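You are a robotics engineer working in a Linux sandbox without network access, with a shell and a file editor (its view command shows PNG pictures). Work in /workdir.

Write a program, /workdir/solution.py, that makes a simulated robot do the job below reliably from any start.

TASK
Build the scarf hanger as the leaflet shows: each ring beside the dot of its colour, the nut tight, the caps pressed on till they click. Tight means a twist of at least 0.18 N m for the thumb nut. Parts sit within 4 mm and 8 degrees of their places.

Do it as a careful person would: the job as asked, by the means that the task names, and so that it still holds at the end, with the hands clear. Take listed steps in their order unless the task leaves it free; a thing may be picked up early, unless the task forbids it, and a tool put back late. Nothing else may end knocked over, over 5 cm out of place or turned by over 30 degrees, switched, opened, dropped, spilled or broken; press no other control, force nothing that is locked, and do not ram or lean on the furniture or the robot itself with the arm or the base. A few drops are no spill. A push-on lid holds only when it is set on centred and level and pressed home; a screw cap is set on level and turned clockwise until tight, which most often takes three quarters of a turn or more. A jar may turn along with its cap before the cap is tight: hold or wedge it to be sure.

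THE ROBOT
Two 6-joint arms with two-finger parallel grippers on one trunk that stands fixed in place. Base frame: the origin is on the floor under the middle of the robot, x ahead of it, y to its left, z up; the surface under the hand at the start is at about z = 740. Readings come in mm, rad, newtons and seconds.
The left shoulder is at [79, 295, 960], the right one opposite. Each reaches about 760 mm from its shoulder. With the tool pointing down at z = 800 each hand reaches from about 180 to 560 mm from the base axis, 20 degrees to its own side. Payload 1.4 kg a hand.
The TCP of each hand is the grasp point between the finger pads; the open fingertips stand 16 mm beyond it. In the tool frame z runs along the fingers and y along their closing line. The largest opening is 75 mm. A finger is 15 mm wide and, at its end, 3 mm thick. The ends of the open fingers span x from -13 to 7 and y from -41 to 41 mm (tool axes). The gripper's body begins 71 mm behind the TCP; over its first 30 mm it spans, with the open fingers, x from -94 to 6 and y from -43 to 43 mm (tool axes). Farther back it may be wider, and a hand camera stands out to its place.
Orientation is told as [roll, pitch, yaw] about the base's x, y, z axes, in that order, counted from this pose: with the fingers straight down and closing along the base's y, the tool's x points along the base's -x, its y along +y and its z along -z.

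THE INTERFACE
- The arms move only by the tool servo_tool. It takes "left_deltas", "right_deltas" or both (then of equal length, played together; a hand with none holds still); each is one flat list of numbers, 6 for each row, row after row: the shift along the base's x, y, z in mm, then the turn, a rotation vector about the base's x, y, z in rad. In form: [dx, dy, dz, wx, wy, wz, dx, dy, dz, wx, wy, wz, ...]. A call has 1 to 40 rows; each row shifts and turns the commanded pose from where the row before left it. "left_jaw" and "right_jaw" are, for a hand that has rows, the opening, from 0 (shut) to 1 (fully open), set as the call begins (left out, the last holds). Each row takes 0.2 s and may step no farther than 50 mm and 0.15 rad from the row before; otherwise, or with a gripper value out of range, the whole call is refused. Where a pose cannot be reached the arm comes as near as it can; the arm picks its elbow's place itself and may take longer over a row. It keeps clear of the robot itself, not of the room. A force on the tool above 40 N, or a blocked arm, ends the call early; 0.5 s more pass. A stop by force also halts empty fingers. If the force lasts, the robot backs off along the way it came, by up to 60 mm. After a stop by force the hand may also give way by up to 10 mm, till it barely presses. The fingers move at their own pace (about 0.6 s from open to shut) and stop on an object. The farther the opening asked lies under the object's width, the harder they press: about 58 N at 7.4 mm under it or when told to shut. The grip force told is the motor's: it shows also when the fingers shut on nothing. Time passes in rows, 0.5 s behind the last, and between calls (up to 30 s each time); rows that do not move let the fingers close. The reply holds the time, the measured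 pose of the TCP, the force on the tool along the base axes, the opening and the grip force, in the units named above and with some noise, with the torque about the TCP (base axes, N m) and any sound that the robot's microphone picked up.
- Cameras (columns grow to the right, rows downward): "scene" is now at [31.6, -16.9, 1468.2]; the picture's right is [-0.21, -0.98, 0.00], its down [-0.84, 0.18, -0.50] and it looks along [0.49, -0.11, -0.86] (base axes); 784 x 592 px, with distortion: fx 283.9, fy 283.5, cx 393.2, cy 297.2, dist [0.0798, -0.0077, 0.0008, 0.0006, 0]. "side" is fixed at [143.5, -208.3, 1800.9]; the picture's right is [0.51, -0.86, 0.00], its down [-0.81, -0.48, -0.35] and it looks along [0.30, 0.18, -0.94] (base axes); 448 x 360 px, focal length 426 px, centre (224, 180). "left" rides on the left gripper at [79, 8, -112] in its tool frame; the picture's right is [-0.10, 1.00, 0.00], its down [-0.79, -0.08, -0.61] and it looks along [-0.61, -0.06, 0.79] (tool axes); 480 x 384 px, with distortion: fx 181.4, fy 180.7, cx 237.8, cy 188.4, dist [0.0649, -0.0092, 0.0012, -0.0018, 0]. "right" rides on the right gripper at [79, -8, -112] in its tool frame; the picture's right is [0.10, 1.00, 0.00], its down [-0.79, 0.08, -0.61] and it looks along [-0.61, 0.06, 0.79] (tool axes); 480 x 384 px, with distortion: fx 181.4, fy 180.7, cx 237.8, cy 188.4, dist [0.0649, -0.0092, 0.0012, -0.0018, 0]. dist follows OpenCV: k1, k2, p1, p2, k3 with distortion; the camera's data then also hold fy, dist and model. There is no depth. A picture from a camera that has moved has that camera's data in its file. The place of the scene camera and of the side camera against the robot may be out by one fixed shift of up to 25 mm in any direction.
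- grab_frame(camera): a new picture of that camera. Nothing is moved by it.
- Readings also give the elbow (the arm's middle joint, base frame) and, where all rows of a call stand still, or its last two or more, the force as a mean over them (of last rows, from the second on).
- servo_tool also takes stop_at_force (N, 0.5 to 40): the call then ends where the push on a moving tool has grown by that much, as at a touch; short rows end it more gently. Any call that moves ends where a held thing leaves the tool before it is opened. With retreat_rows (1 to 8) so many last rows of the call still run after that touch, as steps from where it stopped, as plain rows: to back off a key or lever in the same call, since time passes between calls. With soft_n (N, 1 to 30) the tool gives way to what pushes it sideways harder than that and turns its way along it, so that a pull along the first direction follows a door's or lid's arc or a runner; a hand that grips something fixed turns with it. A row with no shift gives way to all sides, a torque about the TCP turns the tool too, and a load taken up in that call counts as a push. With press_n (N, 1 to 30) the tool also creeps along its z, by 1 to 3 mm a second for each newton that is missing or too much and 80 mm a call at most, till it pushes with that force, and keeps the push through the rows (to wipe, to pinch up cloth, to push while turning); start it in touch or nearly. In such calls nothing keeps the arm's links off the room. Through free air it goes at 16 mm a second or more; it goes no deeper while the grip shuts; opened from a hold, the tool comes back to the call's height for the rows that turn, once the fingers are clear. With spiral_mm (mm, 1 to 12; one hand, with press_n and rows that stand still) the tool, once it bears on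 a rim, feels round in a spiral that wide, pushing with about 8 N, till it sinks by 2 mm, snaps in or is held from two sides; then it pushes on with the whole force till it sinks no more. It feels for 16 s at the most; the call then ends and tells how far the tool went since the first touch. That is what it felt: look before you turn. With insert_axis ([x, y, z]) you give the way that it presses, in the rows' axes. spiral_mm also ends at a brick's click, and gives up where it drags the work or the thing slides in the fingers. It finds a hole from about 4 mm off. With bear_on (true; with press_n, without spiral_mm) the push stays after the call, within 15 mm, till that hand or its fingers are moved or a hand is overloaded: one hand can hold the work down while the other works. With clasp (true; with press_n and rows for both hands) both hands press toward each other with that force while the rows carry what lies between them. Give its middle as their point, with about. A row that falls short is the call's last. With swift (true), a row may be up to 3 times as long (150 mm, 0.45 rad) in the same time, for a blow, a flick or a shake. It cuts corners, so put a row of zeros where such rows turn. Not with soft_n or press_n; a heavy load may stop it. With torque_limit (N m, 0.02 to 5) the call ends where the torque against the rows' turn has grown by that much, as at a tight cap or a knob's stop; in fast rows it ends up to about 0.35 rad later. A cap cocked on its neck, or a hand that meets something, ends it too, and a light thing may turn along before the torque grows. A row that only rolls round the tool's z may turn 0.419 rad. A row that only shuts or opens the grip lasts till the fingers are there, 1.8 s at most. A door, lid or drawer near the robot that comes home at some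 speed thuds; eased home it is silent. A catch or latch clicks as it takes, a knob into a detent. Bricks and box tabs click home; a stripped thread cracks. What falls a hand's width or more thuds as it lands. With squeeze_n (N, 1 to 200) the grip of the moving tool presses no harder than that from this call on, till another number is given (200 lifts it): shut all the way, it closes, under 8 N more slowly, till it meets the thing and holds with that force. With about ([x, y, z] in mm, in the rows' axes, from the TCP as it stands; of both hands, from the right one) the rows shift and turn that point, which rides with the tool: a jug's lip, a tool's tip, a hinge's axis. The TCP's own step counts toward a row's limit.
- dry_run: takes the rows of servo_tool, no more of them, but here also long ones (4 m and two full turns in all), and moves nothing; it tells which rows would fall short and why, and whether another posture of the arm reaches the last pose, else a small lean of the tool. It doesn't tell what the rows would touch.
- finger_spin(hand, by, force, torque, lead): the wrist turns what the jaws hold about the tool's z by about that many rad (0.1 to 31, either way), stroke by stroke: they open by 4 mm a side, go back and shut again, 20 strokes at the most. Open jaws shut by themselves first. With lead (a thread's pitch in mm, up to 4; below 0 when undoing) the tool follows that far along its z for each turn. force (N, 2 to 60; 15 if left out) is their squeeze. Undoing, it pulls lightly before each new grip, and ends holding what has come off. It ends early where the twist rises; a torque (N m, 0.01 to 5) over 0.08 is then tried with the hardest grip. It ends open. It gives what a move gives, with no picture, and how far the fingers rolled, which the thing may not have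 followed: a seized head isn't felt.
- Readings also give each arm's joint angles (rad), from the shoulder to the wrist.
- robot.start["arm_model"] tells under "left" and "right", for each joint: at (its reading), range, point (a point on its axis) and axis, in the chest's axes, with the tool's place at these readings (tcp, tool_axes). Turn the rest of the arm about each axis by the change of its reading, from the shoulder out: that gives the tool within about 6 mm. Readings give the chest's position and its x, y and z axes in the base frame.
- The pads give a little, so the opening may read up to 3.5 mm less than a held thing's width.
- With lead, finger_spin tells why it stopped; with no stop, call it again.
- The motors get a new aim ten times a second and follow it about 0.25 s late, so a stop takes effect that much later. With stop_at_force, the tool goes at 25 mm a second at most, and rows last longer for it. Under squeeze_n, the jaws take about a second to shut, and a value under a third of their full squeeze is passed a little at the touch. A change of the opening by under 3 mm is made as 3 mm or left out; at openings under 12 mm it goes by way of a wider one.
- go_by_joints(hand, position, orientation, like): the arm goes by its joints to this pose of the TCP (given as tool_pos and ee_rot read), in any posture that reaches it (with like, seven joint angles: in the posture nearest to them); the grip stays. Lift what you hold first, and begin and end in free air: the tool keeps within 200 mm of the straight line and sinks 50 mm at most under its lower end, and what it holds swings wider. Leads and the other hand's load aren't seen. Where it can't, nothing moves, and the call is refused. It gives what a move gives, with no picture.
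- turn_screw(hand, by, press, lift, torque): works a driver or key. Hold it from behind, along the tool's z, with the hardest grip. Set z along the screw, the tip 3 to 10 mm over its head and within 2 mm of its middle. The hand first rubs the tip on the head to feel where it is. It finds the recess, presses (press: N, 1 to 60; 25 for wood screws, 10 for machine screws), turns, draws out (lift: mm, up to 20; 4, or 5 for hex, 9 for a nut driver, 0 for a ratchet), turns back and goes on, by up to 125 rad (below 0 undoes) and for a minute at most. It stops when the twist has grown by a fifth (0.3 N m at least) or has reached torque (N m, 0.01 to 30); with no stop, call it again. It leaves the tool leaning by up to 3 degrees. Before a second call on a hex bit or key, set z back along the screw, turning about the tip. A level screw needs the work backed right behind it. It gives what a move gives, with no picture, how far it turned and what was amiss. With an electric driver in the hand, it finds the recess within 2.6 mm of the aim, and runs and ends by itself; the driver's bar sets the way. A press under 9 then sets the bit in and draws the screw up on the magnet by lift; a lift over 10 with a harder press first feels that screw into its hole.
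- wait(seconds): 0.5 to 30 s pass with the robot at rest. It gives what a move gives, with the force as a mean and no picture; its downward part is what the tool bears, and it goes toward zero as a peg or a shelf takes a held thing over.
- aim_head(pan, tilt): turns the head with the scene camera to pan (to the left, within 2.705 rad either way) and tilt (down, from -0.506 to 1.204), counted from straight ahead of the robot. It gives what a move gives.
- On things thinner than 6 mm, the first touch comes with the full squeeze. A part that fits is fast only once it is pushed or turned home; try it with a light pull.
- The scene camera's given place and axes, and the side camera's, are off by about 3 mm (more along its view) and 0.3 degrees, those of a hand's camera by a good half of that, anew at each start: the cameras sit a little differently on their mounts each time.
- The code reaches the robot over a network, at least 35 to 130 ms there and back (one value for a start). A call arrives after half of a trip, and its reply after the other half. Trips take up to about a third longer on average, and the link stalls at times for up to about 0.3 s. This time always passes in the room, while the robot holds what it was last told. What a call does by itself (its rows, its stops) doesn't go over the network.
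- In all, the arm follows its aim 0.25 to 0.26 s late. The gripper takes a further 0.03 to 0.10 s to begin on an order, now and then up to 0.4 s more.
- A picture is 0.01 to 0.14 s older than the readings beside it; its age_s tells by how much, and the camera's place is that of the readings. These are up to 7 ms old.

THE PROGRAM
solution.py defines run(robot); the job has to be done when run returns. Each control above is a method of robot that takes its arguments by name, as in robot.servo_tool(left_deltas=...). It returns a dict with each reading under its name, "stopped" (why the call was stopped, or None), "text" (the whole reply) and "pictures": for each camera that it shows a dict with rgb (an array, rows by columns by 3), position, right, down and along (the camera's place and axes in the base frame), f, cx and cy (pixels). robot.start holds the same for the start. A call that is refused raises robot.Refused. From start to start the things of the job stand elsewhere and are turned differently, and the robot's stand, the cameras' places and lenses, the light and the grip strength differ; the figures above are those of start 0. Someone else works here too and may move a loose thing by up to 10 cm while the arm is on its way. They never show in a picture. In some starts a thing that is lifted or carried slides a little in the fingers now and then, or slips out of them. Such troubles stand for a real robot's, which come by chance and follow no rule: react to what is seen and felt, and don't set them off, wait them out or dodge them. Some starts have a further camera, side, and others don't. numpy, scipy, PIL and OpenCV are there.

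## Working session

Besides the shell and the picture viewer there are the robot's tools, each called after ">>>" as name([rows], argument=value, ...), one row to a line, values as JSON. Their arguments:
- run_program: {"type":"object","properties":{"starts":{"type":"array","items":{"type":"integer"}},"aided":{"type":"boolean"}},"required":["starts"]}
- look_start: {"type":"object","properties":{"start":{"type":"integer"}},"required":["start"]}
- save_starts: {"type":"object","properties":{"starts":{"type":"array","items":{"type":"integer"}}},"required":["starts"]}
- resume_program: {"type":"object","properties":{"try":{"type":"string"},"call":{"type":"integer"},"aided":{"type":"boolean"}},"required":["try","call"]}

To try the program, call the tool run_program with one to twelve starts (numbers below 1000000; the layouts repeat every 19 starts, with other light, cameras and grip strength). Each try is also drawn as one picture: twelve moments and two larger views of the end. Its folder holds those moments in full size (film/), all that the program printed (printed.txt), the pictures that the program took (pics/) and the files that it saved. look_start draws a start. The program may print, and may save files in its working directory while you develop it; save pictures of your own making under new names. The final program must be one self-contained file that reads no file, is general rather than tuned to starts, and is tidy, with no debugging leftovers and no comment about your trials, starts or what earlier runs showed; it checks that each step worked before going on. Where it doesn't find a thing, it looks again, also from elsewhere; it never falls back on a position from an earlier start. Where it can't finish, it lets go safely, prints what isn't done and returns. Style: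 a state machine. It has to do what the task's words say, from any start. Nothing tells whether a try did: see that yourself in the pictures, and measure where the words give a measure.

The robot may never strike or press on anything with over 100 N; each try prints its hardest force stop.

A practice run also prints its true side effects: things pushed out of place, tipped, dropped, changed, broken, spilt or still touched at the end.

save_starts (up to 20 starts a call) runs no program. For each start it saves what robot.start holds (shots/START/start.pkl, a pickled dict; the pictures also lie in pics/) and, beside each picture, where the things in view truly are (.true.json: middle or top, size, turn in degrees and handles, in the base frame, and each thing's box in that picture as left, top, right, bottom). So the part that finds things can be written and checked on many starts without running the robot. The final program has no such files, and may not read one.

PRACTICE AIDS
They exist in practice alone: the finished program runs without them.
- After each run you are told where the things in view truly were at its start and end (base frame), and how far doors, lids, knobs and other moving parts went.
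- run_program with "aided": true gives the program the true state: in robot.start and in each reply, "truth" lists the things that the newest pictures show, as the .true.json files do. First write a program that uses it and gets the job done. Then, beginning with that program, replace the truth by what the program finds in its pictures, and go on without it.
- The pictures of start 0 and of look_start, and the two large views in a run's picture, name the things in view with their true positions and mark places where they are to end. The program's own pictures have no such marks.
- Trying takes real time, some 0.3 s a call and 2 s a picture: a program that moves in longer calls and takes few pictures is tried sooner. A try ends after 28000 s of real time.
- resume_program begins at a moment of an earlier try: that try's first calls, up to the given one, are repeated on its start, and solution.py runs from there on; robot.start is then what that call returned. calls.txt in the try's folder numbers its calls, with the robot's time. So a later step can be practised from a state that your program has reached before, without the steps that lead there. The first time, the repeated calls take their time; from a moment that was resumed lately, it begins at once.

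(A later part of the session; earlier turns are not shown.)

```bash
cd /workdir; ls runs/039_start162 | grep -i "pick\|SEATED" | tr '\n' ' '; ls runs/039_start162/pics 2>/dev/null | head -5; cat src/b_view.py; cat off.py
```

```text
o024_pick.jpg o028_pick.jpg o061_SEATED.jpg o064_pick.jpg o079_SEATED.jpg o082_pick.jpg o087_pick.jpg o091_pick.jpg o158_SEATED.jpg 000_left.json
000_left.png
000_right.json
000_right.png
000_scene.json


# ---------------------------------------------------------------- pictures

class View:
    """A picture with its lens and the best known pose of its camera."""

    def __init__(self, picture):
        self.rgb = np.asarray(picture["rgb"], np.float32)
        u, _, v = np.linalg.svd(np.array([picture["right"], picture["down"], picture["along"]], float).T)
        self.pose = pose(u @ v, picture["position"])
        self.focal = np.array([picture["f"], picture.get("fy", picture["f"])])
        self.centre = np.array([picture["cx"], picture["cy"]])
        self.dist = np.array(picture.get("dist", np.zeros(5)), float)
        self.hidden = np.zeros(self.rgb.shape[:2], np.uint8)

    def within(self, frame):
        """The same view in another frame."""
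        view = copy.copy(self)
        view.pose = inv(frame) @ self.pose
        return view

    def project(self, points):
        c = (np.asarray(points, float) - self.pose[:3, 3]) @ self.pose[:3, :3]
        depth = np.maximum(c[..., 2], np.maximum(0.45 * np.hypot(c[..., 0], c[..., 1]), 1e-6))
        x, y = c[..., 0] / depth, c[..., 1] / depth
        k1, k2, p1, p2 = self.dist[:4]
        r = x * x + y * y
        g = 1 + k1 * r + k2 * r * r
        bent = [x * g + 2 * p1 * x * y + p2 * (r + 2 * x * x), y * g + p1 * (r + 2 * y * y) + 2 * p2 * x * y]
        return np.stack(bent, -1) * self.focal + self.centre

    def shows(self, pixels, border=3):
        """Which pixels lie in the picture and are not hidden."""
        rows, cols = self.hidden.shape
        u, v = np.round(pixels[..., 0]).astype(int), np.round(pixels[..., 1]).astype(int)
        inside = (u >= border) & (u < cols - border) & (v >= border) & (v < rows - border)
        return inside & (self.hidden[v.clip(0, rows - 1), u.clip(0, cols - 1)] == 0)

    def hide(self, points, margin=2):
        """Marks what lies behind the convex hull of these points."""
        sight = points - self.pose[:3, 3]
        points = points[sight @ self.pose[:3, 2] > 0.2 * norm(sight, axis=1)]
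        if len(points):
            hull = cv2.convexHull(np.round(self.project(points)).astype(np.int32))
            cv2.fillConvexPoly(self.hidden, hull, 1)
            cv2.polylines(self.hidden, [hull], True, 1, 2 * margin + 1)

    def balance(self, table_points):
        """Scales the colours so that the bare table at these points comes out as (1, 1, 1), and gives
        overexposed wood its hue back."""
        pixels = self.project(table_points)
        pixels = pixels[self.shows(pixels)]
        colours = 1 + (self.colours(pixels) if len(pixels) > 30 else self.rgb[self.hidden == 0][::17])
        usual = np.median(colours, 0)
        for _ in range(3):
            apart = np.abs(np.log(colours / usual)).max(1)
            usual = np.median(colours[apart <= max(0.25, np.quantile(apart, 0.2))], 0)
        raw, self.rgb = self.rgb, self.rgb / usual.astype(np.float32)
        r, g, b = np.moveaxis(self.rgb, -1, 0)
        np.maximum(g, b / np.exp(WOOD[1]), out=g, where=(raw[..., 1] > 248) & (raw[..., 2] < 230))
        np.maximum(r, g * np.exp(WOOD[0]), out=r, where=(raw[..., 0] > 248) & (b < 0.92 * g))

    def colours(self, pixels):
        at = [pixels[..., 1], pixels[..., 0]]
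        return np.stack([map_coordinates(self.rgb[..., k], at, order=1, mode="nearest") for k in range(3)], -1)


# An outline has one row for each sample of an edge: its place (x, y), its outward normal (2), the
# wall that stands on it (foot z, top z, rounding at the foot, rounding at the top) and the tint (3)
# that grows from the outside to the inside, or ANY_TINT where any change of colour will do.
ANY_TINT = np.zeros(3)


def contrast(change, tints):
    """How much a change of colour, from the outside to the inside, looks like an edge."""
    return np.where(np.any(tints, -1), (change * tints).sum(-1), 0.6 * norm(change, axis=-1))


def line(a, b, count, wall, tint=ANY_TINT):
    """Samples along a straight edge that has the thing on its left."""
    a, b = np.array(a, float), np.array(b, float)
    along = (b - a) / norm(b - a)
    places = a + (b - a) * ((np.arange(count) + 0.5) / count)[:, None]
    return np.c_[places, np.tile(np.r_[along[1], -along[0], wall, tint], (count, 1))]


def arc(centre, radius, count, wall, tint=ANY_TINT, span=(0, 360), hollow=False):
    """Samples along a round edge; a hollow one has the thing on its outside."""
    angles = np.radians(span[0] + (span[1] - span[0]) * (np.arange(count) + 0.5) / count)
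    out = np.c_[np.cos(angles), np.sin(angles)]
    return np.c_[centre + radius * out, -out if hollow else out, np.tile(np.r_[wall, tint], (count, 1))]


def mark(z):
    """The wall of a flat mark or of a sharp rim."""
    return z, z, 0, 0


def silhouette(outline, T, eye):
    """The points of an outline that bound the thing as seen from eye, and their outward normals."""
    local_eye = carry(inv(T), [eye])[0]
    out = np.c_[outline[:, 2:4], np.zeros(len(outline))]
    foot, top, foot_round, top_round = outline[:, 4:8].T
    points = np.c_[outline[:, :2], top]
    normals = np.cross(np.cross(UP, out), local_eye - points)
    normals /= norm(normals, axis=1, keepdims=True)
    far = normals[:, 2] > 0
    points[:, 2] = np.where(far, top - top_round, foot + foot_round)
    points += np.where(far, top_round, foot_round)[:, None] * (normals - out)
    return carry(T, points), normals @ T[:3, :3].T


def find_edges(view, points, normals, tints, reach):
    """Seeks each edge within reach pixels across its expected place. Gives which were in view, how far
    off each was found, how strong it was, and the pixels that it shifts for each mm of the point."""
    pixels = view.project(points)
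    slopes = np.stack([view.project(points + 0.1 * axis) - pixels for axis in np.eye(3)], -1) / 0.1
    along = np.einsum("nij,nj->ni", slopes, np.cross(normals, points - view.pose[:3, 3]))
    along /= norm(along, axis=1, keepdims=True) + 1e-9
    across = along[:, ::-1] * [1, -1]
    across *= np.sign(np.einsum("ni,nij,nj->n", across, slopes, normals))[:, None]
    half = 2 if reach < 4 else 4
    steps = 0.5 * np.arange(-int(2 * reach) - half - 1, int(2 * reach) + half + 2)
    grid = pixels[:, None, None] + across[:, None, None] * steps[:, None, None]
    grid = grid + along[:, None, None] * np.array([[-0.9], [0], [0.9]])
    profile = cv2.GaussianBlur(view.colours(grid).mean(2), (5, 1), 1.0, borderType=cv2.BORDER_REPLICATE)
    drop, steps = contrast(profile[:, :-2 * half] - profile[:, 2 * half:], tints[:, None]), steps[half:-half]
    best = np.argmax(drop[:, 1:-1] * np.exp(-0.5 * (steps[1:-1] / reach) ** 2), 1) + 1
    before, peak, after = (drop[np.arange(len(best)), best + k] for k in (-1, 0, 1))
    offsets = steps[best] + 0.25 * np.clip((before - after) / np.minimum(before - 2 * peak + after, -1e-9), -2, 2)
    strength = np.where((peak >= before) & (peak >= after), peak, 0)
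    return view.shows(pixels), offsets, strength, np.einsum("ni,nij->nj", across, slopes)


class Fit:
    """An outline fitted to the edges in a picture, from an expected pose with the given spread.

    The seventh unknown is the swelling of the outline by blur, in pixels."""
    EDGE_NOISE, SWELL, FAINT = 0.35, 0.25, 0.03

    def __init__(self, view, outline, expected, spread, reaches=(6, 4, 2.5, 1.5, 1.5), begin=None):
        self.pose, self.swell = expected if begin is None else begin, 0.0
        prior = np.diag(np.r_[spread, self.SWELL] ** -2.0)
        for reach in reaches:
            points, normals = silhouette(outline, self.pose, view.pose[:3, 3])
            self.seen, offsets, strength, slopes = find_edges(view, points, normals, outline[:, 8:], reach)
            found = self.seen & (strength > self.FAINT)
            J = np.c_[slopes, np.cross(points - self.pose[:3, 3], slopes), np.ones(len(points))]
            pull = prior @ np.r_[gap(expected, self.pose), 0]
            noise, step = max(self.EDGE_NOISE, reach / 5), np.r_[np.zeros(6), self.swell]
            for scale in (3, 1.5, 1, 1, 1):
                weights = found / ((scale * noise) ** 2 + (offsets - J @ step) ** 2)
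                self.information = (J.T * weights) @ J
                step = np.linalg.solve(self.information + prior, J.T @ (weights * offsets) + pull)
            self.pose, self.swell = nudged(self.pose, step), step[6]
        self.misses = offsets - J @ step
        self.agree = found & (np.abs(self.misses) < 0.8)
        self.count = int(self.agree.sum())
        self.share = self.count / max(self.seen.sum(), 1)
        surprise = np.sum((gap(self.pose, expected) / spread) ** 2) / 2
        self.score = np.minimum(strength[self.agree] / 0.2, 1).sum() - surprise


def best_fit(view, outline, expected, spread, tries=6):
    """The best of the fits that begin at the likeliest of many poses, as edges lead only from near by."""
    eye = view.pose[:3, 3]
    points, normals = silhouette(outline, expected, eye)
    across = 1.7 * normals * norm(points - eye, axis=1, keepdims=True) / view.focal[0]
    steps = 1.3 * np.random.default_rng(0).normal(size=(200000 // len(outline), 6))
    moves = nudged(expected, steps * spread) @ inv(expected)
    smooth, sides = cv2.GaussianBlur(view.rgb, (0, 0), 0.7), []
    for side in (-1, 1):
        pixels = view.project(carry(moves, points + side * across))
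        u, v = np.moveaxis(np.round(pixels).astype(int) * view.shows(pixels)[..., None], -1, 0)
        sides.append(np.where(u[..., None] > 0, smooth[v, u], np.nan))
    edges = np.clip(contrast(sides[0] - sides[1], outline[:, 8:]) / 0.2, -0.3, 1)
    scores = np.nansum(edges, 1) - (steps ** 2).sum(1) / 2
    begins = [expected, *(moves[np.argsort(-scores)[:3 * tries:3]] @ expected)]
    return max((Fit(view, outline, expected, spread, (3, 2, 1.5, 1.5), begin) for begin in begins),
               key=lambda fit: fit.score)
"""python3 off.py RUN_DIR CALL STATE [nstates]: replay from a checkpoint with current sources"""
import sys,glob,os
for f in sorted(glob.glob('/workdir/src/*.py'))+['/workdir/devtail.py']: exec(compile(open(f).read(),f,'exec'))
def resume(d,n,state=None):
    d=os.path.abspath(d);first=min(int(os.path.basename(f)[1:-4]) for f in glob.glob(d+'/s[0-9]*.pkl'));first=first if first>10 else 0
    b=load_state(Replay(d+'/calls.pkl',n-first),d+'/s%d.pkl'%n)
    if state: b.state=State[state]
    return b
def checkpoint(b): print('==',b.state.name)
if __name__=='__main__':
    b=resume(sys.argv[1],int(sys.argv[2]),sys.argv[3]);os.system('rm -rf /workdir/tmp/rp');os.makedirs('/workdir/tmp/rp');os.chdir('/workdir/tmp/rp')
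    try:
        for _ in range(int(sys.argv[4])): checkpoint(b);b.state=getattr(b,b.state.name.lower())()
    except (EOFError,Trouble) as e: print('END',e)
```

```bash
cd /workdir; cat src/d_arm.py src/g_plan.py
```

```text
# ---------------------------------------------------------------- the arms

FIRM_PUSH = 30.0


class Calibration:
    """What lies between an arm's readings and its true pose: joint offsets, a shift of the base,
    sag under its own weight, and the seat of the camera on the hand."""
    SPREAD = np.r_[[0.012] * 3, [0.04] * 3, [20.0, 20.0, 8.0], [0.004, 0.004, 0.006], [2.0] * 3, [0.004] * 3]
    SAG = np.array([0.005, 0.002, 0.004])

    def __init__(self, hand, mount):
        self.hand, self.mount = hand, mount
        self.values = np.zeros(len(self.SPREAD))
        self.sightings, self.done = [], False

    def true_tool(self, reading):
        joints = inverse(self.hand, reading)
        reached, ends = forward(self.hand, joints)
        out = norm(ends[..., :2] - ARM_BASE[self.hand][:2], axis=-1)
        levers = (out[..., 3:].mean(-1, keepdims=True) - out[..., :3]) / [300, 200, 50]
        joints = joints + self.values[:6]
        joints[..., 1:4] += (self.values[9:12] + self.SAG) * levers
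        T = forward(self.hand, joints)[0]
        T[..., :3, 3] += self.values[6:9] + (reading - reached)[..., :3, 3]
        return T

    def reading_for(self, tool):
        reading = tool
        for _ in range(6):
            reading = nudged(reading, gap(tool, self.true_tool(reading)))
        return reading

    def joints_for(self, tools):
        """About the joint readings at which the tool truly has these poses."""
        return inverse(self.hand, tools - pose(np.zeros((3, 3)), self.values[6:9])) - self.values[:6]

    def camera(self):
        """The camera's pose in the tool's frame."""
        return self.mount @ nudged(np.eye(4), self.values[12:])

    def add(self, reading, view, fit, bar):
        """Learns from a view of the bar, whose pose is known, and of the wide open fingers."""
        weak = np.diag([1e-4] * 3 + [1.0] * 3 + [Fit.SWELL ** -2])
        doubt = inv(fit.information + weak)[:6, :6] + np.diag([0.3] * 3 + [0.0015] * 3) ** 2
        tool = self.true_tool(reading)
        points = carry(tool, np.vstack([FINGER_EDGE, FINGER_EDGE * MIRROR]))
        normals = np.vstack([FINGER_EDGE_NORMALS, FINGER_EDGE_NORMALS * MIRROR]) @ tool[:3, :3].T
        reach = 2.5 if len(self.sightings) > 1 else 6
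        _, offsets, strength, slopes = find_edges(view, points, normals, np.tile(DARKER, (len(points), 1)), reach)
        clear = strength > 0.1
        finger_slopes = slopes @ view.pose[:3, :3] * clear[:, None]
        finger_places = (finger_slopes * carry(inv(view.pose), points)).sum(1) + offsets * clear
        self.sightings.append((reading, inv(view.pose) @ fit.pose, bar, np.linalg.cholesky(inv(doubt)).T,
                               finger_slopes, finger_places))
        misses = self.solve()
        note("calib", misses, fit.count, fit.share)
        if misses.max() > 12:
            del self.sightings[misses.argmax()]
            self.values = np.zeros(len(self.SPREAD))
            if self.sightings:
                self.solve()

    def solve(self):
        """Fits the values to all sightings, and tells how badly each agrees."""
        readings, seen, bars, weights, finger_slopes, finger_places = map(np.array, zip(*self.sightings))

        def bar_misses():
            return np.einsum("nij,nj->ni", weights, gap(self.true_tool(readings) @ self.camera() @ seen, bars))

        def misses(scaled):
            self.values = scaled * self.SPREAD
            edge = carry(inv(self.camera()), np.vstack([FINGER_EDGE, FINGER_EDGE * MIRROR]))
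            finger_misses = ((finger_slopes * edge).sum(-1) - finger_places).ravel() / 0.5
            return np.r_[bar_misses().ravel(), finger_misses / (1 + finger_misses ** 2) ** 0.3, scaled]

        misses(least_squares(misses, self.values / self.SPREAD, max_nfev=30).x)
        return norm(bar_misses(), axis=1)


class Arm:
    """One arm, moved by true poses."""
    ROW, GRAIN = np.array([40.0, 0.14]), np.array([0.1] * 3 + [0.001] * 3)
    RUN_UP = np.array([0.012, 0, 0, 0, 0.014, 0.014])

    def __init__(self, robot, hand):
        self.robot, self.hand, self.peer, self.clicks = robot, hand, None, 0
        self.read(robot.start)
        self.command = self.reading
        self.lens = View(robot.start["pictures"][hand])
        self.calibration = Calibration(hand, inv(self.reading) @ self.lens.pose)

    def read(self, reply):
        self.reply = reply
        turned = Rotation.from_euler("xyz", reply[self.hand + "_ee_rot"]).as_matrix()
        self.reading = pose(turned @ TOOL_DOWN, reply[self.hand + "_tool_pos"])
        self.width = reply[self.hand + "_grip_width"]
        self.clicks += bool(re.search("heard.*(click|snap)", reply["text"]))

    @property
    def tool(self):
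        return self.calibration.true_tool(self.reading)

    @property
    def stance(self):
        return stance_of(self.tool)

    @property
    def push(self):
        """How hard the tool bears down."""
        return self.reply.get(self.hand + "_mean force", self.reply[self.hand + "_ft_force"])[2]

    @property
    def twist(self):
        """How hard the tool turns clockwise, seen from above."""
        return self.reply[self.hand + "_torque"][2]

    def servo(self, commands=(), rest=1, width=None, pace=1.0, **options):
        """Runs through the commanded poses and rests for some rows. Tells why it was stopped, if it was."""
        rows = []
        for command in commands:
            command = forward(self.hand, inverse(self.hand, command, LEAST_BEND))[0]
            step = gap(command, self.command)
            for left in range(int(np.max([norm(step[:3]), norm(step[3:])] / (pace * self.ROW))) + 1, 0, -1):
                rows.append(np.round(gap(command, self.command) / left / self.GRAIN) * self.GRAIN)
                self.command = nudged(self.command, rows[-1])
        rows += [np.zeros(6)] * rest
        if width is not None:
            options[self.hand + "_jaw"] = float(np.clip(width / WIDE_OPEN, 0, 1))
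        for first in range(0, len(rows), 40):
            options[self.hand + "_deltas"] = np.ravel(rows[first:first + 40]).tolist()
            reply = self.robot.servo_tool(**options)
            self.read(reply)
            self.peer.read(reply)
            if reply["stopped"]:
                self.peer.command = self.peer.reading
            if reply["stopped"] or "out of reach" in reply["text"]:
                self.command = self.reading
                break
        return self.reply["stopped"]

    def move(self, tools, **options):
        """Goes through free air. The joints that gravity does not load have play, so they always arrive
        from the same side."""
        *way, goal = self.calibration.reading_for(np.array(tools))
        run_up = forward(self.hand, inverse(self.hand, goal) + self.RUN_UP)[0]
        if self.servo(way + [run_up] * 3 + [goal], **options):
            raise Trouble(f"the {self.hand} arm was stopped: {self.reply['stopped']}")
        lag = gap(self.command, self.reading)
        note("  lag", lag[:3], np.degrees(lag[3:]))
        if norm(lag[:3]) > 8 or norm(lag[3:]) > 0.035:
            self.command = self.reading

    def shift(self, step, **options):
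        """Moves on by a small true step from where the tool is."""
        goal = self.calibration.reading_for(nudged(self.tool, step))
        return self.servo([nudged(self.command, gap(goal, self.reading))], **options)

    def rise(self, height, pace=0.25, **options):
        return self.shift([0, 0, height, 0, 0, 0], pace=pace, **options)

    def approach(self, tool, heights):
        """Sinks toward a pose by stages, making up at each for what friction has held back."""
        self.move([raised(tool, heights[0])])
        for height in heights[1:]:
            self.shift(gap(raised(tool, height), self.tool) * [0.9, 0.9, 1, 0.5, 0.5, 0.5], pace=0.12)
        if norm(gap(tool, self.tool)[:2]) > 5:
            raise Trouble(f"the {self.hand} hand does not get to its place")

    def touch_down(self, expected):
        """Sinks until something holds the tool up, about so far below. Tells the tool's height there."""
        self.rise(-expected - 3, pace=0.08, rest=2)
        for _ in range(7):
            before = self.tool[2, 3]
            self.rise(-2, rest=2)
            note("  touch", self.stance[2], self.push)
            if before - self.tool[2, 3] < 0.7:
                return self.tool[2, 3]
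        raise Trouble(f"the {self.hand} hand met nothing below it")

    def press_home(self):
        """Bears down ever harder until there is a click. Tells whether there was one."""
        clicks = self.clicks
        for _ in range(14):
            stopped = self.rise(-5, pace=0.08, rest=2)
            note("  press", self.stance[2], self.push, self.reading[2, 3] - self.command[2, 3])
            if self.clicks > clicks or stopped or self.push > FIRM_PUSH:
                break
        return self.clicks > clicks

    def rise_to(self, z):
        """Comes up to a height from touching down, when the command lies some way below."""
        for _ in range(6):
            if z - self.tool[2, 3] < 0.6:
                break
            self.withdraw(max(z - self.tool[2, 3], 1.5))

    def withdraw(self, height):
        """Rises so far, however hard it has been pressing."""
        self.rise(height + max(self.reading[2, 3] - self.command[2, 3] - 2, 0))

    def turn_about(self, place, angles, **options):
        """Turns the commanded pose to and fro about the vertical through a place."""
        axis, tool = flat(*place[:2]), self.calibration.true_tool(self.command)
        yaws = np.concatenate([sweep(first, last) for first, last in itertools.pairwise([0, *angles])])
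        return self.servo(self.calibration.reading_for(axis @ flat(0, 0, yaws, 0) @ inv(axis) @ tool), **options)

    def rub(self, shift, radius):
        """Slides sideways by a shift, then round in a spiral of a radius and back, bearing down a little more."""
        spiral = np.linspace(0, radius, 29)[1:, None] * turn(2, np.linspace(0, 6 * np.pi, 28))[:, :2, 0]
        way = np.r_[np.linspace((0, 0), shift, 6)[1:], shift + spiral, np.linspace(shift + spiral[-1], shift, 4)[1:]]
        steps = np.c_[way, np.linspace(0, -1.5, len(way)), np.zeros((len(way), 3))]
        return self.servo(nudged(self.command, steps), rest=2)

    def masked(self, view, tool, width):
        """The view as if taken from a tool pose, with the hand itself hidden."""
        view.pose = tool @ self.calibration.camera()
        view.hidden[:] = 0
        for finger in fingers(width):
            view.hide(carry(tool, finger + (0, 0, 2)), margin=3)
        view.hide(carry(tool, BODY), margin=8)
        return view

    def look(self):
        return self.masked(View(self.robot.grab_frame(camera=self.hand)["pictures"][self.hand]), self.tool, self.width)


# ---------------------------------------------------------------- planning

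PITCHES = np.radians([0, 8, 16, 24, 32, 40, 47, -30])
GRIP_HEIGHT, LOOK_HEIGHT, TAB_WIDTH = 2.0, 30.0, 18.4
# The joint room that a hand needs where a part lies, and where it sets one down and has to make up for its grip.
TAKING_ROOM, PLACING_ROOM = 0.06, 0.2


def grasps_round(middle, radius, width, degrees):
    """Grasps as (x, y, tool yaw, width) that close toward the middle of a circle, both ways round."""
    return [(*(middle + radius * np.array([np.cos(a), np.sin(a)])), a + side, width)
            for a in np.radians(degrees) for side in (-np.pi / 2, np.pi / 2)]


RING_GRASPS = np.array(grasps_round(RING_MIDDLE, 0, 2 * RING_OUT, range(-48, 49, 12))
                       + grasps_round(RING_MIDDLE, RING_OUT - 3, 6.0, range(-210, 31, 15))
                       + grasps_round(np.zeros(2), 0, TAB_WIDTH, [0]))
BAR_GRASPS = np.array([(side * x, (back - 37.5) / 2, yaw, back + 37.5)
                       for x, back in ((117, 16), (185, -1)) for side in (-1, 1) for yaw in (0, np.pi)])
GRASPS = {BAR: BAR_GRASPS,
          HOOK: np.array(grasps_round(BOW_MIDDLE, (BOW_OUT + BOW_IN) / 2, BOW_OUT - BOW_IN, range(-34, 171, 12))
                         + grasps_round(NECK_MIDDLE, 0, BOW_OUT - BOW_IN, [132.3])),
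          **{ring: RING_GRASPS for ring in RINGS.values()},
          **{kind: np.array(grasps_round(np.zeros(2), 0, width, range(0, 180, 12)))
             for kind, width in ((DISC, 36), (NUT, 28), (CAP, 17))}}


def opening(width):
    return np.minimum(width + 18, WIDE_OPEN)


def grasp_stances(poses, grasps, pitches):
    """Stances by pose, grasp and pitch."""
    stances = np.zeros(poses.shape[:-2] + (len(grasps), len(pitches), 5))
    tips = carry(poses, np.c_[grasps[:, :2], np.full(len(grasps), GRIP_HEIGHT)])
    stances[..., :3] = tips[..., None, :] - TABLE * UP
    stances[..., 3] = wrapped(yaw_of(poses)[..., None] + grasps[:, 2])[..., None]
    stances[..., 4] = pitches
    return stances


def handling_costs(arm, kind, poses, obstacles, room=TAKING_ROOM):
    """How awkward it is to take or set down a part, by pose, grasp and pitch."""
    grasps = GRASPS[kind]
    stances = grasp_stances(poses, grasps, PITCHES)
    allowed = np.zeros(stances.shape[:-1], bool)
    for width in set(grasps[:, 3]):
        some = stances[:, grasps[:, 3] == width]
        allowed[:, grasps[:, 3] == width] = obstacles.allow(arm, some, opening(width), room=room)
    above = stances[allowed] + (0, 0, LOOK_HEIGHT, 0, 0)
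    allowed[allowed] = obstacles.allow(arm, above, opening(grasps[:, 3].min()), room=room - 0.03)
    cramp = np.maximum(0.3 - joint_room(arm.calibration.joints_for(tool_at(stances))), 0)
    unsure = 2 * (PITCHES < 0) + (grasps[:, 3:] == TAB_WIDTH)
    return np.where(allowed, (PITCHES / 0.8) ** 2 + (cramp / 0.22) ** 2 + unsure, np.inf)


@functools.cache
def seating_costs(arm, kind):
    """What it adds, by grasp and pitch, to have to bring a part's hole exactly over its pin: the hole
    should be in plain sight, and near the fingers, since the wrist gives way to a long lever."""
    grasps, costs = GRASPS[kind], 5 * (PITCHES / 0.8) ** 2 + 2 * (np.abs(PITCHES) > 0.35)
    if kind.is_round:
        return costs
    costs = costs + np.maximum(norm(grasps[:, :2], axis=1, keepdims=True) ** 2 - 43 ** 2, 0) / 60 ** 2
    tab = np.c_[box_points(-9, 9, -9, 9), np.full(4, 11)]
    for width in set(grasps[:, 3]):
        view = arm.masked(arm.lens, np.eye(4), width)
        grips = inv(tool_at(grasp_stances(flat(0, 0), grasps[grasps[:, 3] == width], PITCHES))) @ flat(0, 0)
        hidden = 1 - view.shows(view.project(carry(grips, tab)), 12).mean(-1)
        sight = carry(inv(grips), [view.pose[:3, 3]])[..., 0, :]
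        slant = norm(sight[..., :2], axis=-1) / sight[..., 2]
        costs[grasps[:, 3] == width] += 4 * hidden + 0.25 * slant ** 2
    return costs


def footprint(kind, margin):
    """Points that cover a part and a margin round it."""
    corners = np.vstack([piece[::2] if len(piece) > 8 else piece for piece in kind.pieces])
    corners = np.vstack([corners, kind.middle[:2], (0, 0)])
    points = (corners[:, None] + np.vstack([disc_points((0, 0), margin, 6), (0, 0)])).reshape(-1, 2)
    return np.c_[points, np.zeros(len(points))]


def lies_in(zone, part):
    return not zone.clear(carry(levelled(part.pose), footprint(part.kind, 0)) + UP)


def share_on_hanger(bench, part):
    """How much of a part, seen from above, lies within the hanger's outline."""
    hanger = Obstacles()
    for kind, T in [(BAR, bench.bar)] + bench.seated():
        hanger.add_thing(kind, T, -1)
    return 1 - hanger.clear(carry(levelled(part.pose), footprint(part.kind, 0))[:, None] + UP).mean()


def is_perched(bench, part):
    """Whether a part has fallen onto the hanger."""
    return share_on_hanger(bench, part) > 0.2


def over_bar(T):
    """The pose at which to take a perched part, so that the fingertips stay clear of the bar."""
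    return levelled(T, max(T[2, 3], TABLE + BAR_TOP + 1))


def free_spots(bench, kind, obstacles, count, chance):
    """Some poses in which a part may be laid on the table, those that both arms reach first."""
    places = chance.uniform(np.r_[bench.low, -np.pi], np.r_[bench.high, np.pi], (20 * count, 3))
    nearer, farther = np.sort([norm(places[:, :2] - ARM_BASE[hand][:2], axis=1) for hand in HANDS], 0)
    places = places[np.argsort(np.maximum(farther, 560) + chance.exponential(150, len(places)) + 999 * (nearer > 540))]
    poses = flat(places[:, 0], places[:, 1], places[:, 2] * (not kind.is_round))
    points = carry(poses, footprint(kind, 7)) + UP
    return poses[obstacles.clear(points) & (bench.overhang(points) < (-8 if kind.is_round else 7))][:count]


class Grasp:
    """How an arm takes a thing: where in the thing's frame, across what width, and how it leans."""

    def __init__(self, arm, kind, index, pitch):
        self.arm, self.kind, self.spot, self.pitch = arm, kind, GRASPS[kind][index], PITCHES[pitch]
        self.width = self.spot[3]

    def stance(self, lying, lift=0.0):
        return grasp_stances(lying, self.spot[None], [self.pitch])[0, 0] + (0, 0, lift, 0, 0)


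def easiest(arms, kind, costs):
    """The grasp with the least of the costs by arm, grasp and pitch; None where none is possible."""
    k, index, pitch = np.unravel_index(np.argmin(costs), np.shape(costs))
    return Grasp(arms[k], kind, index, pitch) if np.isfinite(np.min(costs)) else None


class Hop:
    """One carry of a part, to a pose on the table or to its seat."""

    def __init__(self, part, grasp, goal, end_grasp, seat, cost):
        self.part, self.grasp, self.returns = part, grasp, 0
        self.goal, self.end_grasp, self.seat, self.cost = goal, end_grasp, seat, cost


def resting_pose(bench, hop):
    """Where to lay a part whose carry has gone wrong: where it came from, or else at a free spot near there."""
    part, grasp, roomy = hop.part, hop.grasp, bench.obstacles(slack=ROOMY)
    if hop.returns == 1 and not lies_in(bench.obstacles(slack=TIGHT), part):
        return part.pose
    spots = [T for T in free_spots(bench, part.kind, roomy, 200, np.random.default_rng(hop.returns))
             if roomy.allow(grasp.arm, grasp.stance(T)[None], opening(grasp.width), room=PLACING_ROOM)[0]]
    return min(spots, key=lambda T: abs(norm(T[:2, 3] - part.pose[:2, 3]) - 100), default=part.pose)


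def plan_hop(bench, arms, part, zone, seat, slack, attempt):
    """The first carry of the easiest chain that takes a part to its seat, by way of up to two spots on the
    table where it changes hands or grasp. Without a seat, the carry to a spot outside the zone.
    Later attempts stray ever farther from the easiest grasp."""
    kind, obstacles, roomy = part.kind, bench.obstacles(part, slack), bench.obstacles(part, ROOMY)
    taken = roomy if seat else Obstacles(np.maximum(roomy.heights, zone.heights))
    known = np.array([part.pose] + ([bench.bar @ seat.pose] if seat else []))
    rooms, spots = np.array([TAKING_ROOM, PLACING_ROOM]) + slack / 130, slice(len(known), None)
    chance = np.random.default_rng(attempt)
    whim = chance.random((len(arms), len(GRASPS[kind]), 1)) + chance.random((len(arms), 1, len(PITCHES)))

    def costs_for(arm):
        at_known = [handling_costs(arm, kind, T[None], obstacles, room) for T, room in zip(known, rooms)]
        return np.vstack([*at_known, handling_costs(arm, kind, poses[spots], roomy, PLACING_ROOM)])

    for spot_count, good_enough in ((0, 2.2), (200, 3.5), (800, np.inf))[not seat:]:
        poses = np.r_[known, free_spots(bench, kind, taken, spot_count, chance)]
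        costs = np.stack([costs_for(arm) for arm in arms], 1)
        costs[0] += 0.25 * np.clip(attempt - 1, 0, 4) * (whim - 0.5)
        to_go = np.full(len(poses), np.inf)
        if seat:
            costs[1] += [np.broadcast_to(seating_costs(arm, kind), costs.shape[2:]) for arm in arms]
            to_go[1] = 0
        else:
            to_go[spots] = norm(poses[spots, :2, 3] - part.pose[:2, 3], axis=1) / 500
        # A round part need not be set down with the yaw that it was taken with.
        links = costs.min(2, keepdims=True) if kind.is_round else costs
        shape, links = links.shape, links.reshape(len(poses), -1)
        for _ in range(2 if seat else 0):
            to_go[spots] = 1 + (links[spots] + (links + to_go[:, None]).min(0)).min(1)
        totals = 1 + links[0] + links + to_go[:, None]
        if totals.min() < good_enough:
            break
    if not np.isfinite(totals.min()):
        return None
    node, k, first, pitch = np.unravel_index(totals.argmin(), shape)
    last = first
    if kind.is_round:
        yaws = GRASPS[kind][:, 2]
        twist = np.abs(wrapped(yaws + yaw_of(poses[node]) - (yaws + yaw_of(poses[0]))[:, None]))
        both = costs[0, k, :, pitch, None] + costs[node, k, :, pitch] + 0.02 * twist
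        first, last = np.unravel_index(both.argmin(), both.shape)
    return Hop(part, Grasp(arms[k], kind, first, pitch), poses[node], Grasp(arms[k], kind, last, pitch),
               seat if node < len(known) else None, totals.min())


def sliding_grasp(bench, arms, site, obstacles):
    """The easiest grasp by which to slide the bar to a site. Its tapering ends would slip out of a grip."""
    costs = np.array([handling_costs(arm, BAR, slide(bench.bar, site, 4), obstacles).max(0) for arm in arms])
    return easiest(arms, BAR, np.where(np.abs(BAR_GRASPS[:, :1]) < 150, costs, np.inf))


SPIN_RADIUS, NUT_GRIP_HEIGHT, NUT_OPENING = 116.0, BAR_TOP + DISC_TOP + 5, 42.0


def longest_stroke(arm, stud, obstacles):
    """The widest range of yaws through which a hand can turn over the stud."""
    yaws = np.arange(-3.1, 3.1, 0.1)
    stances = np.stack(np.broadcast_arrays(*stud[:2], NUT_GRIP_HEIGHT, yaws, 0.0), -1)
    free = (obstacles.allow(arm, stances, NUT_OPENING, room=0.1)
            & obstacles.allow(arm, at_height(stances, 50), NUT_OPENING, room=0.03))
    runs = np.flatnonzero(np.diff(np.r_[0, free, 0])).reshape(-1, 2)
    first, end = max(runs, key=np.diff, default=(0, 1))
    return yaws[first], yaws[end - 1]


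def steadying_costs(arm, bar, stud, obstacles):
    """How awkward it is, by grasp and pitch, to straddle the near end of the bar clear of the hand at the nut."""
    stances = grasp_stances(bar, BAR_GRASPS, PITCHES)
    apart = norm(carry(tool_at(stances), PALM)[..., :2] - stud[:2], axis=-1).min(-1) - SPIN_RADIUS
    possible = (apart > 42) & ((stances[..., 1] - stud[1]) * ARM_BASE[arm.hand][1] > 0)
    costs = handling_costs(arm, BAR, bar[None], obstacles)[0] + np.maximum(48 - apart, 0) / 10
    return np.where(possible, costs, np.inf)


class Tightening:
    """How one arm turns the nut, from the high yaw to the low one, while its peer keeps the bar from turning."""

    def __init__(self, arm, bar, obstacles):
        self.arm, self.stud = arm, carry(bar, [[0, STUD_Y, 0]])[0]
        self.low, self.high = longest_stroke(arm, self.stud, obstacles)
        costs = steadying_costs(arm.peer, bar, self.stud, obstacles)
        self.steadying = easiest([arm.peer], BAR, costs[None])
        self.cost = 4 / (self.high - self.low) - 1.5 + costs.min() if self.high - self.low > 0.8 else np.inf


def plan_tightening(arms, bar, obstacles):
    return min((Tightening(arm, bar, obstacles) for arm in arms), key=lambda plan: plan.cost)


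def building_cost(bench, arms, site, seats):
    """How awkward it is to fill these seats with the bar at a site."""
    clamped = bench.seats[2].done
    shapes = [carry(site @ seat.pose, footprint(seat.kind, 0)) for seat in bench.seats if seat.filled or seat in seats]
    overhang = bench.overhang(np.vstack([carry(site, footprint(BAR, 0))] + shapes[clamped:]))
    points = np.vstack([carry(site, footprint(BAR, 0))] + shapes) + UP
    if overhang > 20 or not bench.fixed[TIGHT].clear(points):
        return np.inf
    cost = max(overhang + 14, 0) / 8 + clamped * max(bench.overhang(points), 0) / 40
    cost += not bench.fixed[ROOMY].clear(points)
    for kind in dict.fromkeys(seat.kind for seat in seats):
        poses = np.array([site @ seat.pose for seat in seats if seat.kind is kind])
        costs = [handling_costs(arm, kind, poses, bench.fixed[0], PLACING_ROOM + 0.02) + seating_costs(arm, kind)
                 for arm in arms]
        cost += np.min(costs, (0, 2, 3)).sum()
        if kind is NUT:
            cost += plan_tightening(arms, site, bench.fixed[0]).cost
    return cost


def choose_site(bench, arms):
    """Where to go on building: where the bar lies, unless it is much easier elsewhere. The bar may be
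    moved again between the work at the stud and the work at the pegs."""
    stages = [[seat for seat in seats if not seat.done] for seats in (bench.seats[:3], bench.seats[3:])]
    now, *later = [seats for seats in stages if seats]

    def cost_at(site, limit):
        cost = building_cost(bench, arms, site, now)
        if cost < limit:
            zone = bench.reserved(site)
            cost += sum(lies_in(zone, part) for part in bench.parts)
            cost += sum(min(building_cost(bench, arms, site, seats), 5) for seats in later)
        return cost

    best, least = bench.bar, cost_at(bench.bar, np.inf)
    x, y, yaw = *bench.bar[:2, 3], yaw_of(bench.bar)
    sites = np.array([flat(x + dx, y + dy, yaw + share * (np.sign(yaw) * np.pi / 2 - yaw))
                      for dx in range(-180, 141, 10) for dy in (0, -35, 35, -70, 70) for share in (1, 0.5)])
    moves = 2.5 + bar_apart(sites, bench.bar) / 100
    for move, site in sorted(zip(moves, sites), key=lambda pair: pair[0]):
        if move < least:
            cost = move + cost_at(site, least - move)
            if cost < least and sliding_grasp(bench, arms, site, bench.fixed[0]):
                best, least = site, cost
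    note("site", least, gap(best, bench.bar))
    return best


def grasp_room(bench, arms, part):
    """The room on the table that a hand would need to take a part if nothing else lay near."""
    room = Obstacles()
    costs = [handling_costs(arm, part.kind, part.pose[None], bench.fixed[TIGHT])[0] for arm in arms]
    if grasp := easiest(arms, part.kind, costs):
        hand = carry(tool_at(grasp.stance(part.pose)), np.vstack([*fingers(opening(grasp.width)), PALM]))
        for point in hand[hand[:, 2] < TABLE + 18]:
            room.add(point[None], 18, 10)
    return room


def plan_fetch(bench, arms, parts, zone, seat, attempt):
    """The easiest carry that brings one of the parts nearer to the seat, or without a seat out of the zone.
    That may be to take away a part that lies in the hand's way."""
    for slack in (0, TIGHT):
        hops = [hop for part in parts if (hop := plan_hop(bench, arms, part, zone, seat, slack, attempt))]
        if hops:
            return min(hops, key=lambda hop: hop.cost)
    for part in parts:
        room = grasp_room(bench, arms, part)
        both = Obstacles(np.maximum(room.heights, zone.heights))
        for other in bench.parts:
            if other is not part and lies_in(room, other):
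                if hop := plan_hop(bench, arms, other, both, None, TIGHT, attempt):
                    return hop
    raise Trouble(f"no hand can bring the {parts[0].kind.name} to its place")
```

```bash
cd /workdir; cat mont.py; python3 - <<'E'
from PIL import Image
d='runs/039_start162/'
for f in ['o082_pick','o087_pick','o091_pick','o158_SEATED']:
    print(f, Image.open(d+f+'.jpg').size)
E
ls runs/039_start162/pics | sed -n 1,400p | grep png | tr '\n' ' ' | cut -c1-1500; cat devtail.py
```

```text
import cv2,sys,numpy as np
def mont(files,out,cols=3,scale=1.0,crop=None):
    ims=[]
    for f in files:
        im=cv2.imread(f) if isinstance(f,str) else f
        if crop: im=im[crop[1]:crop[3],crop[0]:crop[2]]
        im=cv2.resize(im,None,fx=scale,fy=scale,interpolation=cv2.INTER_CUBIC)
        if ims and im.shape!=ims[0].shape: im=cv2.resize(im,ims[0].shape[1::-1])
        if isinstance(f,str): cv2.putText(im,f.split('/')[-1][:-4],(3,14),0,0.5,(0,255,255),1)
        ims.append(im)
    while len(ims)%cols: ims.append(np.zeros_like(ims[0]))
    cv2.imwrite(out,np.vstack([np.hstack(ims[i:i+cols]) for i in range(0,len(ims),cols)]))
if __name__=='__main__':
    cols=int(sys.argv[1]);scale=float(sys.argv[2]);crop=None;f=sys.argv[3:]
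    if ',' in f[0]: crop=[int(x) for x in f[0].split(',')];f=f[1:]
    mont(f,'tmp/a.png',cols,scale,crop)
o082_pick (960, 768)
o087_pick (960, 768)
o091_pick (960, 768)
o158_SEATED (960, 768)
000_left.png 000_right.png 000_scene.png 000_side.png 005_scene.png 006_scene.png 009_left.png 011_left.png 014_left.png 017_left.png 019_left.png 022_left.png 024_left.png 028_scene.png 031_right.png 033_right.png 037_right.png 039_right.png 042_right.png 045_right.png 047_right.png 051_scene.png 054_left.png 065_left.png 068_left.png 073_scene.png 076_left.png 088_left.png 099_scene.png 101_left.png 112_left.png 116_left.png 118_left.png 120_left.png 122_left.png 124_left.png 126_left.png 128_left.png 131_left.png 132_left.png 136_left.png 137_left.png 139_left.png 141_left.png 143_left.png 145_left.png 147_left.png 154_left.png 158_scene.png 160_left.png 172_left.png 176_left.png 178_left.png 180_left.png 182_left.png 184_left.png 186_left.png 192_left.png 196_scene.png 198_left.png 212_left.png 217_left.png 229_scene.png 231_left.png 243_left.png 247_scene.png 249_left.png 260_left.png 264_left.png 266_left.png 268_left.png 270_left.png 272_left.png 274_left.png 276_left.png 277_left.png 281_left.png 282_left.png 285_left.png 287_left.png 289_left.png 291_left.png 293_left.png 295_left.png 297_left.png 298_left.png 302_left.png 303_left.png 305_left.png 307_left.png 309_left.png 311_left.png 313_left.png 315_left.png 316_left.png 321_left.png 322_left.png 324_left.png 326_left.png 328_left.png 330_left.png 332_left.png 334_left.png 339_left.png 341_scene.png 344_right.png 355_right.png 358_right.png 364_right.png 371_right.png 378_right.png 384_right.png 391_right.png 397


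# ======== DEV
import pickle, time, base64, zlib, traceback
np.set_printoptions(precision=2, suppress=True, linewidth=190)
_N=[0];QUIET={'  touch','cand','  lag','bar','  stage','ringcheck'}
def checkpoint(b):
    if b.bench: save_state(b)
    print('==',getattr(b.robot,'n',0)+getattr(b.robot,'base',0),b.state.name,'%.0fs'%b.arms[0].reply['time'],'real %.0f'%(time.time()-_T0))
_T0=time.time()
def overlay(view, fits, tag, k=2):
    im=cv2.resize(np.clip(view.rgb[...,::-1]*110,0,255).astype(np.uint8),None,fx=k,fy=k,interpolation=cv2.INTER_CUBIC)
    im[cv2.resize(view.hidden,None,fx=k,fy=k,interpolation=cv2.INTER_NEAREST)>0,0]+=20
    for f in fits:
        P,_=silhouette(f._outline,f.pose,view.pose[:3,3])
        for u,a,s in zip(view.project(P),f.agree,f.seen):
            if s: cv2.circle(im,tuple(np.round((u+.5)*k-.5).astype(int).tolist()),0,(0,255,0) if a else (0,0,255),-1)
    _N[0]+=1;cv2.imwrite('o%03d_%s.jpg'%(_N[0],tag.replace(' ','_')),im,[1,92,cv2.IMWRITE_JPEG_SAMPLING_FACTOR,cv2.IMWRITE_JPEG_SAMPLING_FACTOR_444])
_fi=Fit.__init__
def _fi2(self,view,outline,*a,**k):
    self._outline=outline;_fi(self,view,outline,*a,**k)
Fit.__init__=_fi2
def fs(f): return 'n%d/%.2f p%s r%s sw%.2f'%(f.count,f.share,f.pose[:3,3],np.degrees(Rotation.from_matrix(f.pose[:3,:3]).as_euler('xyz')),f.swell)
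def note(tag,*a):
    fits=[x for x in a if isinstance(x,Fit)];views=[x for x in a if isinstance(x,View)]
    if tag not in QUIET: print(tag,*[fs(x) if isinstance(x,Fit) else ('%.2f'%x if isinstance(x,float) else x) for x in a if not isinstance(x,View)])
    if views and tag!='cand': overlay(views[0],fits,tag)

KINDS={k.name:k for k in [HOOK,DISC,NUT,CAP,BAR,*RINGS.values()]}
class _P(pickle.Pickler):
    def persistent_id(s,o):
        if isinstance(o,Kind): return o.name
        if isinstance(o,State): return '@s'+o.name
        if o is s.robot: return '@robot'
        if isinstance(o,type) and o.__module__==__name__: return '@c'+o.__name__
        if isinstance(o,type(note)) and o.__module__==__name__: return '@c'+o.__name__
    def reducer_override(s,o):
        if type(o).__module__==__name__ and not isinstance(o,type): return _new,(type(o),),o.__dict__
        return NotImplemented
def _new(c): return object.__new__(c)
class _U(pickle.Unpickler):
    def persistent_load(s,i): return s.robot if i=='@robot' else State[i[2:]] if i[:2]=='@s' else globals()[i[2:]] if i[:2]=='@c' else KINDS[i]
def save_state(b,name=None):
    n=getattr(b.robot,'n',0)+getattr(b.robot,'base',0)
    with open(name or 's%d.pkl'%n,'wb') as f:
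        p=_P(f);p.robot=b.robot;fx=b.bench.fixed;b.bench.fixed=None;p.dump((n,{k:v for k,v in b.__dict__.items() if not callable(v)}));b.bench.fixed=fx

def load_state(robot,name):
    u=_U(open(name,'rb'));u.robot=robot;n,d=u.load();robot.base=n;b=_new(Builder);b.__dict__.update(d)
    b.bench.fixed={m:b.bench.furniture(16+m) for m in (-8,0,8,34)};return b
def tr(a,name):
    return [(t['centre'],t.get('yaw')) for t in a.reply.get('truth',[]) if t['name']==name]
LIMIT=[1800,4200]
class Recorder:
    def __init__(s,robot):
        s.robot=robot;s.start=robot.start;s.Refused=robot.Refused;s.base=0;s.t0=time.time();s.f=open('calls.pkl','wb');pickle.dump(dict(robot.start),s.f);s.n=0
    def __getattr__(s,name):
        def call(**k):
            if s.n>LIMIT[0] or time.time()-s.t0>LIMIT[1]: print('WATCHDOG');raise SystemExit
            r=getattr(s.robot,name)(**k);s.n+=1;pickle.dump((name,k,dict(r)),s.f);s.f.flush()
            for l in r['text'].split('\n'):
                if not l.startswith(('time','left_','right_','left j','right j','chest','head pan','taken','truth')): print('  TEXT',s.n+s.base,l[:160])
            return r
        return call
class Replay:
    class Refused(Exception): pass
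    def __init__(s,path,skip=0):
        s.f=open(path,'rb');s.start=pickle.load(s.f);s.n=0;s.base=0
        for _ in range(skip): pickle.load(s.f)
    def __getattr__(s,name):
        def call(**k):
            n,kk,r=pickle.load(s.f);s.n+=1
            if n!=name: raise EOFError('diverged at %d %s %s'%(s.n,n,name))
            return r
        return call
```

```bash
cd /workdir; d=runs/039_start162; python3 - <<'E'
import cv2,numpy as np
d='runs/039_start162/pics/'
ims=[]
for f in ['198_left','231_left','249_left','260_left']:
    im=cv2.imread(d+f+'.png'); im=im[100:384,100:400]
    im=cv2.resize(im,None,fx=2.5,fy=2.5,interpolation=cv2.INTER_CUBIC); cv2.putText(im,f,(5,20),0,0.7,(0,255,255),2); ims.append(im)
cv2.imwrite('tmp/a.png',np.vstack([np.hstack(ims[:2]),np.hstack(ims[2:])]))
E
```

```text
(no output)
```

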